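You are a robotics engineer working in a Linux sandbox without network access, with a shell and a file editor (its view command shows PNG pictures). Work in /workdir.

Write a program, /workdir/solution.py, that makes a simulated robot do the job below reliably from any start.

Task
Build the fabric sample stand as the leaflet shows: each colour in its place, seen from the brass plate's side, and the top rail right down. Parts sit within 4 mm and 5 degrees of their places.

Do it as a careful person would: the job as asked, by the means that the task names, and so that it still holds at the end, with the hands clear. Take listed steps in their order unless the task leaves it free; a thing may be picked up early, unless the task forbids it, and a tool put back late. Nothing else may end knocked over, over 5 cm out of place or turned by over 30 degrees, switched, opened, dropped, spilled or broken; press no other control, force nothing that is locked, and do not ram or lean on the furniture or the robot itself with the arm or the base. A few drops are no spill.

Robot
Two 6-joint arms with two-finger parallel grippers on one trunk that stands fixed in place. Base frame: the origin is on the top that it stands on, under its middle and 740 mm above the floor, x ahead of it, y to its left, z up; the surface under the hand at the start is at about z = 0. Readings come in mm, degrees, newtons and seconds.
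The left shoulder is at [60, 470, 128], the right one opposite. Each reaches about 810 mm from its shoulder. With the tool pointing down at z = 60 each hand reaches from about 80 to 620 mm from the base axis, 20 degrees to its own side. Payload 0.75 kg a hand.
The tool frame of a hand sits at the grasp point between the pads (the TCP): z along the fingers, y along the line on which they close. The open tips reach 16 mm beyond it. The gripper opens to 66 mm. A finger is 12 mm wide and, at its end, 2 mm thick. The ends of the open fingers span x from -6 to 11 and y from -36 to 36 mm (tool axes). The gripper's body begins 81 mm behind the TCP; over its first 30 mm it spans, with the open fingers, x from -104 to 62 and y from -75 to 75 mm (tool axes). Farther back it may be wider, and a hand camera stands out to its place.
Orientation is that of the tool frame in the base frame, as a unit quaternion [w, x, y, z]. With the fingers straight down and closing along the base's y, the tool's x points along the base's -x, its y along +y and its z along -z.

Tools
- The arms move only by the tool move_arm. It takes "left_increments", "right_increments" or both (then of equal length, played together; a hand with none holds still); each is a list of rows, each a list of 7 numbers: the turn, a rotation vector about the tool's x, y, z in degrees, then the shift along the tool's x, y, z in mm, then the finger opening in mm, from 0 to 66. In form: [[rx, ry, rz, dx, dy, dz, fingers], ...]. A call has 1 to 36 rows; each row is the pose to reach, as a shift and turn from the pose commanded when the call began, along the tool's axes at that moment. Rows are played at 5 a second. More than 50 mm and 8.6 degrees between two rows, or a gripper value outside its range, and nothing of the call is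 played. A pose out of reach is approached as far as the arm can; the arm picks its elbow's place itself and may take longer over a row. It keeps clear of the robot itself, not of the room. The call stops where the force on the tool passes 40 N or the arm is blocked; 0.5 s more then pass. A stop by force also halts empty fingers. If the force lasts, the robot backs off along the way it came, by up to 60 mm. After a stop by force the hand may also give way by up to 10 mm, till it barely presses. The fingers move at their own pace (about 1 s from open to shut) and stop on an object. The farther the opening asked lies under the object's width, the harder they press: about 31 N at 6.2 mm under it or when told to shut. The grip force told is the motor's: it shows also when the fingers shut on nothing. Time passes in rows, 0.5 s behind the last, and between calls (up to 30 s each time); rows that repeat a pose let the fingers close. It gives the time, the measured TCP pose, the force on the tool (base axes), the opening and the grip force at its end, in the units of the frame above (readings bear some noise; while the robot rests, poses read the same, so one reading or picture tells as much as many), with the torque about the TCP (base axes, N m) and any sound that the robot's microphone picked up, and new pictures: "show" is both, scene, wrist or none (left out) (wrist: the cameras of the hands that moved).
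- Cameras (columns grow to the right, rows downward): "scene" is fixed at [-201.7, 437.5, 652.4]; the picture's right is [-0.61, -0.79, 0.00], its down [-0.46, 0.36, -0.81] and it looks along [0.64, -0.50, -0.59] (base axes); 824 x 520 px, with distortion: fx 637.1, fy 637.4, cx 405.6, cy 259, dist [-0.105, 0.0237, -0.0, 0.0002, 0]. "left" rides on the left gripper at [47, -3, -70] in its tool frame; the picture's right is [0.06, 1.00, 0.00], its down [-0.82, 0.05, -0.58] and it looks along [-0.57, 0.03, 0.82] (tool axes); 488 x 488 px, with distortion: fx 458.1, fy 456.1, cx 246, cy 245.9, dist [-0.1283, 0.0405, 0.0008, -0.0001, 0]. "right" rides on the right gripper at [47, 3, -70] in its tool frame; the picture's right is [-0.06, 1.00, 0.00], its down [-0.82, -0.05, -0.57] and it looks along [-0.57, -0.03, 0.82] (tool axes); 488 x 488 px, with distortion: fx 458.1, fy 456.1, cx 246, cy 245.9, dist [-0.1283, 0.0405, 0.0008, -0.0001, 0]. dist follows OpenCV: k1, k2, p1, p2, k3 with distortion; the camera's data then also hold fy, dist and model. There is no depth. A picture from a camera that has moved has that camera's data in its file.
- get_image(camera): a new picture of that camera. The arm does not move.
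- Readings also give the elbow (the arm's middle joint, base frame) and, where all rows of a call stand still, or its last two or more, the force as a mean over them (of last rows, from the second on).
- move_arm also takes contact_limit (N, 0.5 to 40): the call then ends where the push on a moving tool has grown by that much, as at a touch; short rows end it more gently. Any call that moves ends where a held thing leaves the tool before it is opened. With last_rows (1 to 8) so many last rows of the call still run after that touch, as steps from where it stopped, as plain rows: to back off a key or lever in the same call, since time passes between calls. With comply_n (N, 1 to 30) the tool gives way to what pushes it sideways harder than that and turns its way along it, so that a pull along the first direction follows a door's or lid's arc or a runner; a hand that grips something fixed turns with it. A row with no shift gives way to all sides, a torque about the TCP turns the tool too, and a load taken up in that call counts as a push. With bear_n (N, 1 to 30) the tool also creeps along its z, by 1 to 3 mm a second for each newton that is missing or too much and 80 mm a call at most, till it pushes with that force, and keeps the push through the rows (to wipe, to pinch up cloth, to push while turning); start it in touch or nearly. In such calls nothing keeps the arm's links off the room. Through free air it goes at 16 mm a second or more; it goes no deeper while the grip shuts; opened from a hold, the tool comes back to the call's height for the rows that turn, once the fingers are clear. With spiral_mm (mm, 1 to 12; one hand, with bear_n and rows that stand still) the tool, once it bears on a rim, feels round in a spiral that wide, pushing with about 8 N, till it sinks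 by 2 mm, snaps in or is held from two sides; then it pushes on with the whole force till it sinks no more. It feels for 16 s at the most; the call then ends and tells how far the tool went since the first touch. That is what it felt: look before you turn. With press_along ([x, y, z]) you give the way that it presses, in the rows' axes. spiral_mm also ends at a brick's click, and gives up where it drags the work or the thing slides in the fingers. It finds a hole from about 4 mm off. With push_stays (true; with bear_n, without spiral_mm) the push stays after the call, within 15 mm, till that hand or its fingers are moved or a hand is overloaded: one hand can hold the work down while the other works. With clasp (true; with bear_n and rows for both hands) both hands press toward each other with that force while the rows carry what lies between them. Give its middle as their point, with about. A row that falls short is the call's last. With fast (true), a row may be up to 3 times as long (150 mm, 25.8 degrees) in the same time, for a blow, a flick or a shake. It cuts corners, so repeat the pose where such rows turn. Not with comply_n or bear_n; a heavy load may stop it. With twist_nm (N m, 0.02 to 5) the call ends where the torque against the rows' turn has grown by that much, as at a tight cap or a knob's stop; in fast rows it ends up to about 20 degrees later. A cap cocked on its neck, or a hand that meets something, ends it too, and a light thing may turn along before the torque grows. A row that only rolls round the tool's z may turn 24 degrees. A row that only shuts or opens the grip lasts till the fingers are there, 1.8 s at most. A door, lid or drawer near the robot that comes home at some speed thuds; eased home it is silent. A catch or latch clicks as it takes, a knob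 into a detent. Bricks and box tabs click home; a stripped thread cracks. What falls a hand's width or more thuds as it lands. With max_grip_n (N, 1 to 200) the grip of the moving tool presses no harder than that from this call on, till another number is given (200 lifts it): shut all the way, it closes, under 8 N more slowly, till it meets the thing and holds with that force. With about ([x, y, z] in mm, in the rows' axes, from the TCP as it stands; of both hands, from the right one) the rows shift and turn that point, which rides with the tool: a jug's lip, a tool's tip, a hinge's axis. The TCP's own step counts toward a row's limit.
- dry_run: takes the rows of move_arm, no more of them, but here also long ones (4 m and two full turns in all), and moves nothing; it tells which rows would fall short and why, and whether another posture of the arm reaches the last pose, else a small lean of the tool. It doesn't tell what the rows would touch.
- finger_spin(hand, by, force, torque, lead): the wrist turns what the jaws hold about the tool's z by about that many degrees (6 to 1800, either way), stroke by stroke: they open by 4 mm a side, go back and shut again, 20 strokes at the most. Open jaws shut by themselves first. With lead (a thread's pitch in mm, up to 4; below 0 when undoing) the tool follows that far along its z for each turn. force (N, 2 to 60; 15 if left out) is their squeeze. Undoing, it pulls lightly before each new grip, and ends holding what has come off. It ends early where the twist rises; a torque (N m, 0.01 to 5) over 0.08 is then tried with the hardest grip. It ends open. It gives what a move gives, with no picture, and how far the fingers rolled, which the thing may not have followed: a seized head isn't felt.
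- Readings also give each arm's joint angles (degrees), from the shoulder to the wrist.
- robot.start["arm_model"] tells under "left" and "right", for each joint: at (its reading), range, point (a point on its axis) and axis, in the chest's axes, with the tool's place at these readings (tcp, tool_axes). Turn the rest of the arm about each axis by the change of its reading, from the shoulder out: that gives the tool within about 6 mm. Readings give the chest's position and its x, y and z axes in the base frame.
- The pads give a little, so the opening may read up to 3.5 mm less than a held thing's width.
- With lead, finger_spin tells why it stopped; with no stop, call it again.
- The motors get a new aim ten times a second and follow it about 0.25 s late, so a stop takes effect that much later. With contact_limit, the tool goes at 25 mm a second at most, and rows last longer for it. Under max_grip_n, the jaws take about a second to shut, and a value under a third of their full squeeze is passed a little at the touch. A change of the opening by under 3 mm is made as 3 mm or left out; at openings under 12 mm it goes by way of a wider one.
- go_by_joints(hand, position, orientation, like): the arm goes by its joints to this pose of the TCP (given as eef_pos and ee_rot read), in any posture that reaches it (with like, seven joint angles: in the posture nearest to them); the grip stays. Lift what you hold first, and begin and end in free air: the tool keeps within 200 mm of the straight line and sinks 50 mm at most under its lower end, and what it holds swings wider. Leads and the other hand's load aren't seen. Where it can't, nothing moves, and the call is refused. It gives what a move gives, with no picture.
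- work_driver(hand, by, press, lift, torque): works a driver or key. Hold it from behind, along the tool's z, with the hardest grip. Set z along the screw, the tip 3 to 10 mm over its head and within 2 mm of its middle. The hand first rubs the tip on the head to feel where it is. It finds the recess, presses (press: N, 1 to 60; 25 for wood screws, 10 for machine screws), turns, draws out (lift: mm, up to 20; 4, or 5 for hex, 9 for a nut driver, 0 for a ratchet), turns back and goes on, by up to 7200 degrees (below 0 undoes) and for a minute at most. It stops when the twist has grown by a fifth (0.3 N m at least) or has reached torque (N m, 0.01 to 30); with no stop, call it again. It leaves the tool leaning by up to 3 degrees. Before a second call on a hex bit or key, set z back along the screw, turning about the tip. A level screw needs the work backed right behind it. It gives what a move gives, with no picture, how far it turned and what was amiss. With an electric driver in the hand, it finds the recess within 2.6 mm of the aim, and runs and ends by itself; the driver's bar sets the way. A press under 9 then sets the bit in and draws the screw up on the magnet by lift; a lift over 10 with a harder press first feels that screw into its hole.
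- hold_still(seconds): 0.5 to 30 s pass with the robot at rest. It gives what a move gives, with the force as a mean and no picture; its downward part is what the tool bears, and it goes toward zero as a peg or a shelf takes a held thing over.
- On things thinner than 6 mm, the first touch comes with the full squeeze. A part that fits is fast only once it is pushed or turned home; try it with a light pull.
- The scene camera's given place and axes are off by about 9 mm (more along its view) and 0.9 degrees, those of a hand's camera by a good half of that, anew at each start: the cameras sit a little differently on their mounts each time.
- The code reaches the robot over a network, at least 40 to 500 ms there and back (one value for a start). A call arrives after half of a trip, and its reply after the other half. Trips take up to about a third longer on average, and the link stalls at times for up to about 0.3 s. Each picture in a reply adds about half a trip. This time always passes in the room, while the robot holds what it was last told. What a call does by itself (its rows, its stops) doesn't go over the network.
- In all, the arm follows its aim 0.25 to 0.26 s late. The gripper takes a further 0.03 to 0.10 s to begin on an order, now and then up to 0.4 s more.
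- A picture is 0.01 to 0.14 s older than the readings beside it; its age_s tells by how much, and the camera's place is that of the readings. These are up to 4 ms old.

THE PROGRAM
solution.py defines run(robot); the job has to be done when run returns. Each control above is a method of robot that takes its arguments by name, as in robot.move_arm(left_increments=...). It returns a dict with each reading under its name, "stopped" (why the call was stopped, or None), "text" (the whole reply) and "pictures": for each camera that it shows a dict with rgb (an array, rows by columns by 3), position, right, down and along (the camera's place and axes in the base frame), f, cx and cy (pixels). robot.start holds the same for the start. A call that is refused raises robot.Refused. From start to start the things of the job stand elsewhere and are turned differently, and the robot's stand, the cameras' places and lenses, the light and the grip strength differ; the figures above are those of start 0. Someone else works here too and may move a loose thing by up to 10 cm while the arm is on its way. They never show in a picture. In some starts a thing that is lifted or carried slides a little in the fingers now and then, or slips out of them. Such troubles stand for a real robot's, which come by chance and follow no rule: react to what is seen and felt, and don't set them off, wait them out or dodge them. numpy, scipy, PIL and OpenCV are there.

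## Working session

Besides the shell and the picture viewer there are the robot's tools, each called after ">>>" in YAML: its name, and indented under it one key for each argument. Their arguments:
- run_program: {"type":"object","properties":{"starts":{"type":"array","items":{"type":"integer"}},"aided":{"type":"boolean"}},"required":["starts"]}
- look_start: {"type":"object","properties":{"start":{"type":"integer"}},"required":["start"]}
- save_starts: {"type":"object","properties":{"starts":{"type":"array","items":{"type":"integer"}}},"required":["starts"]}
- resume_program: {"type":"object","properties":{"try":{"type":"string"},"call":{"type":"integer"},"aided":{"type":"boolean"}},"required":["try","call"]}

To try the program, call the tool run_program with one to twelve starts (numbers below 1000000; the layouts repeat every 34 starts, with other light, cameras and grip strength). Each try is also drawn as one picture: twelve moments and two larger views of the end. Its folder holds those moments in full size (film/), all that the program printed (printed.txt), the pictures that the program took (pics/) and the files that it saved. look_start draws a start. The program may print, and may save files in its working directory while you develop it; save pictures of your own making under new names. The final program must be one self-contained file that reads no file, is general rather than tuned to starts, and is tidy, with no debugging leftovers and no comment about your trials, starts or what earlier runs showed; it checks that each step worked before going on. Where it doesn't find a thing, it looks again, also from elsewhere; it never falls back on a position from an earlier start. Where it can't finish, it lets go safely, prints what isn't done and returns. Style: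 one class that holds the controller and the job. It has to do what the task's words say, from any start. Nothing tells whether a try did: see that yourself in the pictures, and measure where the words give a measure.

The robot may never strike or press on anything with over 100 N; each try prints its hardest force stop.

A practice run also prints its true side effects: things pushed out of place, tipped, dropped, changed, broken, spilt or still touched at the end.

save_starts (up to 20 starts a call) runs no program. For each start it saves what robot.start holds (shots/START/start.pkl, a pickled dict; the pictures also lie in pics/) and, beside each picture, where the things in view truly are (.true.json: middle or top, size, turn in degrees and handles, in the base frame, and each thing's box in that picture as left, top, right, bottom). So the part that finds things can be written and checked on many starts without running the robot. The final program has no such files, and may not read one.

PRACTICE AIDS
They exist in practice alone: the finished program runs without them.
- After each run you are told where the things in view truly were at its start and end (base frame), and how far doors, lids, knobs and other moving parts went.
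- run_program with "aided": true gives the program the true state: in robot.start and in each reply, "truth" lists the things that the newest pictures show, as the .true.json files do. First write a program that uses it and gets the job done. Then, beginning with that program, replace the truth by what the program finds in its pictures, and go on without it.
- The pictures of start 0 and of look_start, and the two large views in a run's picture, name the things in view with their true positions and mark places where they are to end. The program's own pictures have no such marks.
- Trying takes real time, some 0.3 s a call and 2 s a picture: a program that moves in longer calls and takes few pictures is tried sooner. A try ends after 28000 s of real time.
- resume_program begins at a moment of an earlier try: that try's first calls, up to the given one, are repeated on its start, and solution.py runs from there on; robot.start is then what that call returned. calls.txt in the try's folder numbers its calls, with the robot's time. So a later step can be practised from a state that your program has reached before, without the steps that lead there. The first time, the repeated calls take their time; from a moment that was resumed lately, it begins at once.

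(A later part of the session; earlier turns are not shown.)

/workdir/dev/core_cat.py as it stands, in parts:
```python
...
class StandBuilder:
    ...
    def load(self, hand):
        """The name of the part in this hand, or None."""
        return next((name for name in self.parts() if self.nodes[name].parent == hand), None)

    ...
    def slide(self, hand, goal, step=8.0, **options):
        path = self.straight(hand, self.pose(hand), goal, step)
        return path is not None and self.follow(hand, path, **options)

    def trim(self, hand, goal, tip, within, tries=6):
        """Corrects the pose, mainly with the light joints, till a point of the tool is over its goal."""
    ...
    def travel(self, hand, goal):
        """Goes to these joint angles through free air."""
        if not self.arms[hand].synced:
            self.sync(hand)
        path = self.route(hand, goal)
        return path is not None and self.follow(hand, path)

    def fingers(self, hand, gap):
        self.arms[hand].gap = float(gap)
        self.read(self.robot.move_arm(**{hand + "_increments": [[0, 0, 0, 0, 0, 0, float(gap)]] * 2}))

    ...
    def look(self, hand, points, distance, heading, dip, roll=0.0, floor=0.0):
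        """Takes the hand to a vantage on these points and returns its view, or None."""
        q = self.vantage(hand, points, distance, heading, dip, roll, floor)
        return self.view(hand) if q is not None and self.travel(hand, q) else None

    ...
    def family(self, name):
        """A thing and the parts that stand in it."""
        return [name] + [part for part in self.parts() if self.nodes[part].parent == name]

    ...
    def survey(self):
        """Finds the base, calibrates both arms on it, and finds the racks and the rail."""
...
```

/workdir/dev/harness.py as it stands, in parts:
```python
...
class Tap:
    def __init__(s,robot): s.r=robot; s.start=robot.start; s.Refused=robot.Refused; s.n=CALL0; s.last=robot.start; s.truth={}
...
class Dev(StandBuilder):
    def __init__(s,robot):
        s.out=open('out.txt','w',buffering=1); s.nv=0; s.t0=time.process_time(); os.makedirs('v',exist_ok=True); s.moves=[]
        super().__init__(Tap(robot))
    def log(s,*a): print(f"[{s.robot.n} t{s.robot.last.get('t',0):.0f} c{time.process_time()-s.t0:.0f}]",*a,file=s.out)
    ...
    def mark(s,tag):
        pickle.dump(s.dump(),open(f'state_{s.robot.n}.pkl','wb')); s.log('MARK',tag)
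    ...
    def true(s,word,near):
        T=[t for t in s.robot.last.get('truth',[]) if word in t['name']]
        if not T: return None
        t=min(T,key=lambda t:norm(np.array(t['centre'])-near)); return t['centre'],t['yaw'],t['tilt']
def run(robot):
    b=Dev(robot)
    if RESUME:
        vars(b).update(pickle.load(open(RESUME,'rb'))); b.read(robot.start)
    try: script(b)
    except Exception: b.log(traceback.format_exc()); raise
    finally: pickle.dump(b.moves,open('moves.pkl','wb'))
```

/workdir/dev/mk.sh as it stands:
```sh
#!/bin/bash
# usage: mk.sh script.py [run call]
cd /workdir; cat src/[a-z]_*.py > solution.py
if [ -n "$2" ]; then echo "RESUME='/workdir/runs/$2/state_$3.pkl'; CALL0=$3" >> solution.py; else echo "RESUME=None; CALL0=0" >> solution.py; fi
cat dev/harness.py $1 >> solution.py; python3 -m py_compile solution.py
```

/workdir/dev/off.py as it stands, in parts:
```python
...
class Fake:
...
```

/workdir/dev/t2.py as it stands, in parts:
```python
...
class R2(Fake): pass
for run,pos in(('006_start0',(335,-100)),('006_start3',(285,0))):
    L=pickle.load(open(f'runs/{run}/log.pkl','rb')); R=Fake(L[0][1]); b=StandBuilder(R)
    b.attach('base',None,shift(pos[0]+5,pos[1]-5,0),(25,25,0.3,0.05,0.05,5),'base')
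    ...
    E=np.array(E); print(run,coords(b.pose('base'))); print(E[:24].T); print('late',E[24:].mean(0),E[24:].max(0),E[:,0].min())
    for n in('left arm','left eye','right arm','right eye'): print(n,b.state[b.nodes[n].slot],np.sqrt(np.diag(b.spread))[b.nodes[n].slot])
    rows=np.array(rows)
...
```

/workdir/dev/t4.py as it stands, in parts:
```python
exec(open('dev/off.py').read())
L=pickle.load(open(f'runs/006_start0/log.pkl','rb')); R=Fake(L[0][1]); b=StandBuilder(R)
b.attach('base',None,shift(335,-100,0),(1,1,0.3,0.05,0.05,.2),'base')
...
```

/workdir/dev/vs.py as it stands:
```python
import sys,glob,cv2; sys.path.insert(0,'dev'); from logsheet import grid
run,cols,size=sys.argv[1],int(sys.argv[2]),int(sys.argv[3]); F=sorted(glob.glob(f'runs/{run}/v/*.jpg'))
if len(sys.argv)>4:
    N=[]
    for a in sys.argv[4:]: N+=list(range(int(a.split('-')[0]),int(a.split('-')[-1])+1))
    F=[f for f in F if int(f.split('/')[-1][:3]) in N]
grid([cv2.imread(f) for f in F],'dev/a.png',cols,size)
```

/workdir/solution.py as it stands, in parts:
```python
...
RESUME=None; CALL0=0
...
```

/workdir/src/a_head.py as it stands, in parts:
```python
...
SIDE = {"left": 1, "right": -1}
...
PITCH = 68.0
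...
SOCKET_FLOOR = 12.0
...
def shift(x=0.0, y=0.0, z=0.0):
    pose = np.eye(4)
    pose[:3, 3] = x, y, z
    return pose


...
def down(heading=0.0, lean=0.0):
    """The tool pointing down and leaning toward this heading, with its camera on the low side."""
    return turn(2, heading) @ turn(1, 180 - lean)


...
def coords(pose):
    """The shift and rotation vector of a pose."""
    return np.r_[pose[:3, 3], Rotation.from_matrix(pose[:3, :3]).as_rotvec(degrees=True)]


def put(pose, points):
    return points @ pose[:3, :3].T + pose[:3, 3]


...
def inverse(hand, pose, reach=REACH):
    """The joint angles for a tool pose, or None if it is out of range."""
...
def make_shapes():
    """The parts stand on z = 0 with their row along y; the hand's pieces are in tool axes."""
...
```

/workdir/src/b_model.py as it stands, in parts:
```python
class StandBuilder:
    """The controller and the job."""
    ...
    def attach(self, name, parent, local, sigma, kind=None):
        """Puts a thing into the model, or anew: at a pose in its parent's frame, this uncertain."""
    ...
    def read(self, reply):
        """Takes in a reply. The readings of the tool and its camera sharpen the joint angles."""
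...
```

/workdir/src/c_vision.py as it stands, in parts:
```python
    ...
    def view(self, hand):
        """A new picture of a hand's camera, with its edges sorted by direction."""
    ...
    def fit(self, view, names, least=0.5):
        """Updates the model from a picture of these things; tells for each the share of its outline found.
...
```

View /workdir/dev/a.png

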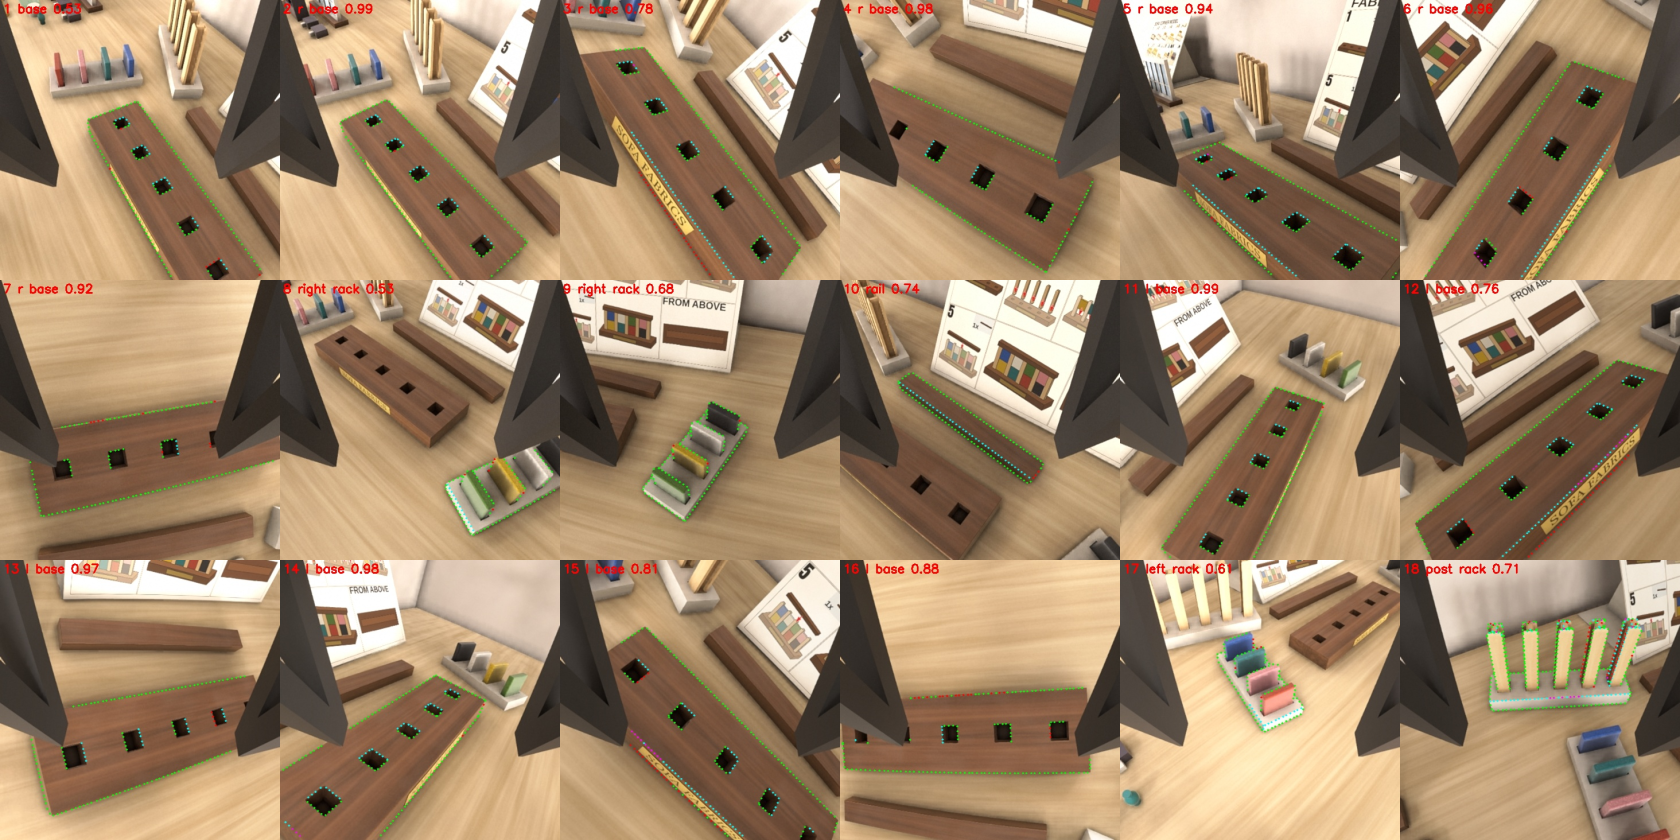

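```bash
cd /workdir; cat > dev/t5.py <<'E'
exec(open('dev/off.py').read())
class B2(StandBuilder):
    def pose(s,name):
        r=StandBuilder.pose(s,name)
        if name and name.endswith('arm') and s.nodes[name].parent: return s.pose(s.nodes[name].parent)@inv(s.nodes[s.nodes[name].parent].local)@r
        return r
for run,pos in(('006_start0',(335,-100)),('006_start3',(285,0))):
  for sig,bs in((0,25),(1,25),(1,0.1)):
    L=pickle.load(open(f'runs/{run}/log.pkl','rb')); R=Fake(L[0][1]); b=B2(R)
    for h in SIDE:
        b.attach(h+' stand',None,shift(60,470*SIDE[h],0),sig*np.array([5,5,3,.3,.3,0])); b.nodes[h+' arm'].parent=h+' stand'
    b.attach('base',None,shift(pos[0],pos[1],0),(bs,bs,0.3,0.05,0.05,bs/5),'base')
    V=[(tag[4:],r) for tag,r,c in L if tag[:4]=='cal_']; order=np.random.default_rng(0).permutation(len(V)); E=[]
    for i in order:
        h,r=V[i]; R.next=r; v=b.view(h); m0=inv(b.pose(v.eye))@b.pose('base'); sh=b.fit(v,['base'])['base']; m1=inv(b.pose(v.eye))@b.pose('base')
        P=np.array([[0,k*68,34] for k in(-1,0,1)],float); d=(put(m1,P)-put(m0,P)); E.append((sh,norm(d[:,:2],axis=1).mean(),abs(d[:,2]).mean()))
    E=np.array(E); print(run,sig,bs,coords(b.pose('base')),'late',E[24:].mean(0),E[24:].max(0))
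    for n in('left stand','left arm','right stand','right arm'):
        if sig or 'arm' in n: print('   ',n,b.state[b.nodes[n].slot],np.sqrt(np.diag(b.spread))[b.nodes[n].slot])
E
python3 dev/t5.py
```

```text
006_start0 0 25 [ 338.56 -101.48   -0.8     0.06    0.02    0.19] late [0.93 0.34 0.25] [1.   1.05 0.72]
    left arm [-0.98 -0.12 -0.01  2.49 -0.18  2.82] [0.03 0.06 0.06 0.02 0.03 0.49]
    right arm [ 0.76  0.72 -0.73 -2.22  0.11 -2.92] [0.04 0.06 0.05 0.02 0.03 0.49]
006_start0 1 25 [ 337.46 -101.7    -0.01    0.      0.01   -0.1 ] late [0.92 0.35 0.25] [1.   0.83 0.7 ]
    left stand [ 1.07  1.53  0.21  0.18 -0.32 -0.  ] [4.49 3.43 0.77 0.12 0.09  nan]
    left arm [-0.74 -0.05 -0.18  2.51 -0.13  3.  ] [0.36 0.17 0.07 0.03 0.03 0.49]
    right stand [-1.75  0.27  0.64 -0.26 -0.26 -0.  ] [4.52 3.44 0.65 0.07 0.1   nan]
    right arm [ 0.59  0.59 -0.66 -2.16  0.12 -2.7 ] [0.36 0.08 0.05 0.02 0.03 0.49]
006_start0 1 0.1 [ 335.   -100.     -0.01   -0.      0.01   -0.  ] late [0.93 0.33 0.28] [1.   0.84 0.87]
    left stand [-3.01  2.8   0.89  0.28 -0.05  0.  ] [0.73 0.49 0.77 0.12 0.09 0.  ]
    left arm [-0.9  -0.44  0.05  2.53 -0.23  2.72] [0.07 0.16 0.07 0.03 0.03 0.49]
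    right stand [-3.53  1.45  0.66 -0.26 -0.27  0.  ] [0.58 0.46 0.66 0.07 0.1  0.  ]
    right arm [ 0.7   0.6  -0.66 -2.16  0.11 -2.73] [0.07 0.08 0.05 0.02 0.03 0.49]
006_start3 0 25 [291.79  -2.19  -0.14  -0.01  -0.01  -0.46] late [0.92 0.41 0.18] [1.   0.8  0.59]
    left arm [ 0.1   0.4  -0.6   0.58 -1.85 -5.49] [0.04 0.06 0.05 0.03 0.03 0.49]
    right arm [-0.42 -0.27  0.05  0.08 -1.23  1.26] [0.04 0.04 0.04 0.02 0.02 0.49]
006_start3 1 25 [291.73  -1.58  -0.     0.01  -0.    -0.25] late [0.93 0.37 0.19] [1.   0.72 0.66]
    left stand [-0.54  0.1  -0.24  0.   -0.24 -0.  ] [4.56 3.5  0.68 0.09 0.1   nan]
    left arm [ 0.01  0.46 -0.58  0.59 -1.86 -5.39] [0.37 0.11 0.06 0.03 0.03 0.5 ]
    right stand [ 0.42 -0.2   0.87 -0.14  0.3  -0.  ] [4.57 3.49 0.66 0.09 0.09  nan]
    right arm [-0.31 -0.48  0.05  0.06 -1.22  1.18] [0.37 0.11 0.04 0.03 0.03 0.49]
006_start3 1 0.1 [285.01  -0.    -0.01   0.01  -0.    -0.  ] late [0.93 0.37 0.19] [1.   0.74 0.65]
    left stand [-9.21  0.63 -0.21  0.01 -0.24  0.  ] [0.62 0.5  0.68 0.09 0.1  0.  ]
    left arm [-0.23  0.46 -0.57  0.59 -1.86 -5.57] [0.07 0.11 0.06 0.03 0.04 0.49]
    right stand [-4.14  0.35  0.86 -0.14  0.3   0.  ] [0.64 0.37 0.65 0.09 0.09 0.  ]
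    right arm [-0.05 -0.48  0.05  0.06 -1.22  1.17] [0.07 0.11 0.04 0.03 0.03 0.49]/workdir/dev/t5.py:19: RuntimeWarning: invalid value encountered in sqrt
  if sig or 'arm' in n: print('   ',n,b.state[b.nodes[n].slot],np.sqrt(np.diag(b.spread))[b.nodes[n].slot])
```

```bash
cd /workdir; cat > dev/s2.py <<'E'
def err(b,name,seat):
    return coords(inv(b.pose('base')@seat)@b.pose(name)).round(1)
def script(b):
    if not RESUME: b.survey(); b.mark('survey')
    h,o='left','right'
    for name,k in(('post 0',2),('post 1',1)):
        grip=shift(0,0,128)@down(0,25); seat=shift(0,PITCH*k,SOCKET_FLOOR)
        b.travel(h,inverse(h,b.pose(name)@shift(z=15)@grip@shift(z=-45)))
        b.fit(b.view(h),b.family('post rack'))
        b.fingers(h,31); goal=b.pose(name)@grip
        b.slide(h,goal@shift(z=-38)); b.trim(h,goal@shift(z=-38),np.zeros(3),1.0); b.slide(h,goal); b.log('at grip',coords(inv(goal)@b.pose(h))); b.trim(h,goal,np.zeros(3),1.0); b.log('trimmed',coords(inv(goal)@b.pose(h)))
        b.fingers(h,0); b.log('closed',coords(inv(goal)@b.pose(h)),b.arms[h].opening,b.robot.last[h+'_grip_force'])
        b.attach(name,h,inv(b.pose(h))@b.pose(name),(1,1,1,1,2,2))
        b.slide(h,shift(z=35)@b.pose(h),step=4); b.log('lifted',b.arms[h].opening)
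        b.fit(b.view(h),[name],0.2); b.log('in hand',coords(grip@inv(b.pose(h))@b.pose(name)))
        def tool(up): return b.pose('base')@seat@shift(z=up)@inv(b.pose(name))@b.pose(h)
        b.travel(h,inverse(h,tool(45)))
        P=put(b.pose('base')@seat,np.array([[-14,-14,z] for z in(25,60,110)],float))
        v=b.look(o,P,300,55,25); b.fit(v,b.family('base')); b.fit(v,[name]); b.fit(b.view(h),[name],0.2); b.log('in hand',coords(grip@inv(b.pose(h))@b.pose(name)),np.sqrt(np.diag(b.spread))[b.nodes[name].slot],b.true('post',b.pose(name)[:3,3]+[0,0,73]),put(b.pose(name),np.array([0,0,73.])))
        b.mark('hover')
        tip=(inv(b.pose(h))@b.pose(name))[:3,3]
        b.slide(h,tool(26),step=5); b.log('above',err(b,name,seat)); b.trim(h,tool(26),tip,0.5); b.log('trimmed',err(b,name,seat))
        v=b.view(o); b.fit(v,b.family('base')); b.fit(v,[name]); b.log('seen',err(b,name,seat)); tip=(inv(b.pose(h))@b.pose(name))[:3,3]; b.trim(h,tool(26),tip,0.5); b.log('trimmed',err(b,name,seat))
        b.slide(h,tool(13),step=3,learn=False); b.log('in',err(b,name,seat),b.robot.last[h+'_ft_force'])
        v=b.view(o); b.fit(v,b.family('base')); b.fit(v,[name]); b.log('seen',err(b,name,seat))
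        if err(b,name,seat)[2]>18: return
        b.slide(h,tool(-3),step=3,learn=False); b.log('down',err(b,name,seat),b.robot.last[h+'_ft_force'])
        b.fingers(h,32); b.attach(name,'base',seat,(.5,.5,3,.5,.5,1.5)); b.slide(h,b.pose(h)@shift(z=-45))
        v=b.view(o); b.fit(v,b.family('base')); b.log('stands',err(b,name,seat),b.true('post',b.pose(name)[:3,3]+[0,0,73])); b.fingers(h,66)
E
dev/mk.sh dev/s2.py 012_start3 48
```

```text
(no output)
```

>>> resume_program:
  try: "012_start3"
  call: 48
  aided: true

```text
start 3: the program crashed; ended at 148 s after 0 calls; force stops 0; side effects: none; picture: runs/013_start3/film.png
truly, at the start (base frame, mm): grooved post middle [477.0, 391.0, 81.0], turned -96.0 degrees; grooved post middle [472.0, 344.0, 81.0], turned -96.0 degrees; grooved post middle [468.0, 296.0, 81.0], turned -96.0 degrees; grooved post middle [463.0, 248.0, 81.0], turned -96.0 degrees; grooved post middle [458.0, 200.0, 81.0], turned -96.0 degrees; fabric tile middle [259.0, -265.0, 34.0], turned -123.0 degrees; fabric tile middle [284.0, 239.0, 34.0], turned -95.0 degrees; fabric tile middle [188.0, 248.0, 34.0], turned -95.0 degrees; fabric tile middle [340.0, -317.0, 34.0], turned -123.0 degrees; fabric tile middle [332.0, 235.0, 34.0], turned -95.0 degrees; fabric tile middle [299.0, -291.0, 34.0], turned -123.0 degrees; fabric tile middle [219.0, -239.0, 34.0], turned -123.0 degrees; fabric tile middle [236.0, 243.0, 34.0], turned -95.0 degrees; top rail middle [424.0, -185.0, 10.0], turned -93.0 degrees; tile holder middle [279.0, -278.0, 10.0], turned -123.0 degrees; post holder middle [468.0, 296.0, 14.0], turned -96.0 degrees
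truly, at the end (base frame, mm): grooved post middle [477.0, 391.0, 81.0], turned -96.0 degrees; grooved post middle [472.0, 344.0, 81.0], turned -96.0 degrees; grooved post middle [468.0, 296.0, 81.0], turned -96.0 degrees; grooved post middle [463.0, 248.0, 81.0], turned -96.0 degrees; grooved post middle [458.0, 200.0, 81.0], turned -96.0 degrees; fabric tile middle [259.0, -265.0, 34.0], turned -123.0 degrees; fabric tile middle [284.0, 239.0, 34.0], turned -95.0 degrees; fabric tile middle [188.0, 248.0, 34.0], turned -95.0 degrees; fabric tile middle [340.0, -317.0, 34.0], turned -123.0 degrees; fabric tile middle [332.0, 235.0, 34.0], turned -95.0 degrees; fabric tile middle [299.0, -291.0, 34.0], turned -123.0 degrees; fabric tile middle [219.0, -239.0, 34.0], turned -123.0 degrees; fabric tile middle [236.0, 243.0, 34.0], turned -95.0 degrees; top rail middle [424.0, -185.0, 10.0], turned -93.0 degrees; tile holder middle [279.0, -278.0, 10.0], turned -123.0 degrees; tile holder middle [260.0, 241.0, 10.0], turned -95.0 degrees
Traceback (most recent call last):
  File "solution.py", line 819, in run
    b=Dev(robot)
  File "solution.py", line 781, in __init__
    super().__init__(Tap(robot))
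    ~~~~~~~~~~~~~~~~^^^^^^^^^^^^
  File "solution.py", line 263, in __init__
    picture = robot.start["pictures"][hand]
              ~~~~~~~~~~~~~~~~~~~~~~~^^^^^^
KeyError: 'left'
```

```bash
cd /workdir; python3 - <<'E'
s=open('dev/harness.py').read()
s=s.replace("        super().__init__(Tap(robot))\n","""        if RESUME:
            s.robot=Tap(robot); s.shapes=make_shapes(); vars(s).update(pickle.load(open(RESUME,'rb'))); s.read(robot.start)
        else: super().__init__(Tap(robot))
""").replace("""    if RESUME:
        vars(b).update(pickle.load(open(RESUME,'rb'))); b.read(robot.start)
""","")
open('dev/harness.py','w').write(s)
E
dev/mk.sh dev/s2.py 012_start3 48
```

```text
(no output)
```

>>> resume_program:
  try: "012_start3"
  call: 48
  aided: true

```text
start 3: the program ran to its end; ended at 247 s after 54 calls; force stops 0; side effects: none; picture: runs/014_start3/film.png
truly, at the start (base frame, mm): grooved post middle [477.0, 391.0, 81.0], turned -96.0 degrees; grooved post middle [472.0, 344.0, 81.0], turned -96.0 degrees; grooved post middle [468.0, 296.0, 81.0], turned -96.0 degrees; grooved post middle [463.0, 248.0, 81.0], turned -96.0 degrees; grooved post middle [458.0, 200.0, 81.0], turned -96.0 degrees; fabric tile middle [259.0, -265.0, 34.0], turned -123.0 degrees; fabric tile middle [284.0, 239.0, 34.0], turned -95.0 degrees; fabric tile middle [188.0, 248.0, 34.0], turned -95.0 degrees; fabric tile middle [340.0, -317.0, 34.0], turned -123.0 degrees; fabric tile middle [332.0, 235.0, 34.0], turned -95.0 degrees; fabric tile middle [299.0, -291.0, 34.0], turned -123.0 degrees; fabric tile middle [219.0, -239.0, 34.0], turned -123.0 degrees; fabric tile middle [236.0, 243.0, 34.0], turned -95.0 degrees; top rail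 middle [424.0, -185.0, 10.0], turned -93.0 degrees; tile holder middle [279.0, -278.0, 10.0], turned -123.0 degrees; post holder middle [468.0, 296.0, 14.0], turned -96.0 degrees
truly, at the end (base frame, mm): grooved post middle [477.0, 392.0, 81.0], turned -96.0 degrees; grooved post middle [472.0, 344.0, 81.0], turned -96.0 degrees; grooved post middle [467.0, 297.0, 81.0], turned -96.0 degrees; grooved post middle [285.0, 68.0, 85.0], turned -90.0 degrees; grooved post middle [285.0, 136.0, 85.0], turned -90.0 degrees; fabric tile middle [259.0, -265.0, 34.0], turned -123.0 degrees; fabric tile middle [284.0, 239.0, 34.0], turned -95.0 degrees; fabric tile middle [188.0, 248.0, 34.0], turned -95.0 degrees; fabric tile middle [340.0, -317.0, 34.0], turned -123.0 degrees; fabric tile middle [332.0, 235.0, 34.0], turned -95.0 degrees; fabric tile middle [299.0, -291.0, 34.0], turned -123.0 degrees; fabric tile middle [219.0, -239.0, 34.0], turned -123.0 degrees; fabric tile middle [236.0, 243.0, 34.0], turned -95.0 degrees; top rail middle [424.0, -185.0, 10.0], turned -93.0 degrees; sample stand base middle [285.0, 0.0, 17.0], turned -90.0 degrees; tile holder middle [260.0, 241.0, 10.0], turned -95.0 degrees
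```

```bash
cd /workdir; cut -c1-230 runs/014_start3/out.txt; python3 dev/vs.py 014_start3 4 440 1-8
```

```text
[50 t153 c0] fit 1 l {'post rack': 1.0, 'post 0': 0.93, 'post 1': 0.78, 'post 2': 1.0, 'post 3': 0.0, 'post 4': 0.0} [-1.6 -0.8  1.  -0.1  0.1  0. ]
[54 t160 c0] at grip [-0.24  0.07  0.04  0.36 -0.19 -0.09]
[54 t160 c0] trimmed [-0.24  0.07  0.04  0.36 -0.19 -0.09]
[55 t161 c0] closed [ 0.64  1.03  2.01 -0.02  0.07  0.03] 18.7 32.9
[56 t164 c0] lifted 18.7
[57 t165 c1] fit 2 l {'post 0': 0.92} [-0.5 -0.1  0.2 -0.7 -0.4  0.7]
[57 t165 c1] in hand [-0.54 -1.11  2.24 -0.69 -0.43  0.59]
[60 t177 c1] fit 3 r {'base': 0.9} [-0.3 -0.3 -0.8 -0.   0.1  0. ]
[60 t177 c2] fit 3 r {'post 0': 0.89} [ 1.6 -0.5  0.2 -0.1 -0.4  0.2]
[61 t178 c2] fit 4 l {'post 0': 0.92} [-0.2  0.1 -0.   0.   0.1 -0. ]
[61 t178 c2] in hand [ 0.22 -1.17  2.1  -0.67 -0.73  0.71] [0.35 0.45 0.38 0.19 0.13 0.46] ([287.0, 136.0, 126.0], -90.0, 1) [291.41 133.97 127.69]
[61 t178 c2] MARK hover
[62 t180 c2] above [ 0.3  0.7 25.6  0.3  0.   0.1]
[63 t181 c2] trimmed [ 0.4  0.  25.2  0.1  0.1  0.2]
[64 t182 c2] fit 5 r {'base': 0.92} [-0.1 -0.  -0.4 -0.   0.   0. ]
[64 t182 c2] fit 5 r {'post 0': 0.89} [ 0.6 -0.3 -0.1 -0.1 -0.2  0.1]
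[64 t182 c2] seen [ 1.  -0.2 25.2  0.1 -0.1  0.3]
[66 t185 c2] trimmed [-0.5  0.3 25.3  0.2 -0.  -0. ]
[67 t187 c2] in [-0.7 -0.3 14.  -0.   0.1 -0. ] [-0.2, -3.0, 6.5]
[68 t188 c2] fit 6 r {'base': 0.93} [ 0.  -0.2 -0.4 -0.   0.   0. ]
[68 t188 c2] fit 6 r {'post 0': 1.0} [-0.1  0.2  0.   0.   0.   0.1]
[68 t188 c2] seen [-0.4  0.  13.6  0.   0.1  0.1]
[69 t190 c2] down [ 2.8 -1.3  1.9 -0.4 -0.4  0. ] [0.8, -3.6, 11.6]
[72 t195 c2] fit 7 r {'base': 0.9, 'post 0': 1.0} [-0.  -0.1 -0.3 -0.   0.   0. ]
[72 t195 c2] stands [-0.4  0.3  0.9 -0.4 -0.4  1.3] ([285.0, 136.0, 85.0], -90.0, 0)
[75 t203 c2] fit 8 l {'post rack': 1.0, 'post 1': 0.97, 'post 2': 0.76, 'post 3': 0.88, 'post 4': 0.0} [-0.6 -0.2  0.2  0.   0.  -0. ]
[78 t208 c3] at grip [ 0.18 -0.04  0.48  0.14  0.04 -0.01]
[78 t208 c3] trimmed [ 0.18 -0.04  0.48  0.14  0.04 -0.01]
[79 t210 c3] closed [-0.36  0.61  0.75  0.   -0.14  0.09] 18.7 32.8
[80 t212 c3] lifted 18.7
[81 t213 c3] fit 9 l {'post 1': 0.94} [-0.7  0.   0.1 -0.4  0.1  0.5]
[81 t213 c3] in hand [-1.62 -0.62  0.58 -0.45  0.24  0.59]
[84 t222 c3] fit 10 r {'base': 0.74, 'post 0': 1.0} [ 0.1  0.1  0.2  0.  -0.   0. ]
[84 t222 c3] fit 10 r {'post 1': 0.96} [ 1.  -0.1  0.2 -0.1 -0.4  0.1]
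[85 t223 c4] fit 11 l {'post 1': 0.92} [-0.1  0.1  0.   0.   0.   0.1]
[85 t223 c4] in hand [-1.03 -0.58  0.59 -0.46 -0.04  0.77] [0.34 0.41 0.34 0.18 0.13 0.43] ([287.0, 69.0, 127.0], -91.0, 0) [291.94  67.01 127.97]
[85 t223 c4] MARK hover
[86 t225 c4] above [-1.  -1.1 24.6  0.1  0.3  0.4]
[88 t228 c4] trimmed [-0.  -0.3 23.8  0.3  0.1 -0.2]
[89 t228 c4] fit 12 r {'base': 0.77, 'post 0': 1.0} [ 0.2  0.1  0.2  0.  -0.   0. ]
[89 t228 c4] fit 12 r {'post 1': 0.95} [ 0.7 -0.3 -0.1 -0.1 -0.2  0.1]
[89 t228 c4] seen [ 0.6 -1.2 24.6  0.1 -0.1 -0.1]
[95 t236 c4] trimmed [-1.5  0.4 25.2  0.2  0.3 -0.1]
[96 t238 c4] in [ 0.1 -0.9 15.2 -0.  -0.1 -0. ] [1.4, -2.4, 5.5]
[97 t239 c4] fit 13 r {'base': 0.75, 'post 0': 0.97} [-0.1  0.1 -0.1 -0.   0.   0. ]
[97 t239 c4] fit 13 r {'post 1': 1.0} [-0.5  0.4  0.1  0.1  0.1  0.1]
[97 t239 c4] seen [-0.3 -0.6 15.   0.   0.   0. ]
[98 t241 c4] down [ 1.6 -1.6  1.6 -0.2 -0.3 -0.1] [0.9, -5.7, 10.1]
[101 t246 c4] fit 14 r {'base': 0.73, 'post 0': 1.0, 'post 1': 0.95} [-0.1  0.  -0.1 -0.   0.   0. ]
[101 t246 c4] stands [-0.3  0.2  0.9 -0.4 -0.4  1.2] ([285.0, 68.0, 85.0], -90.0, 0)
```

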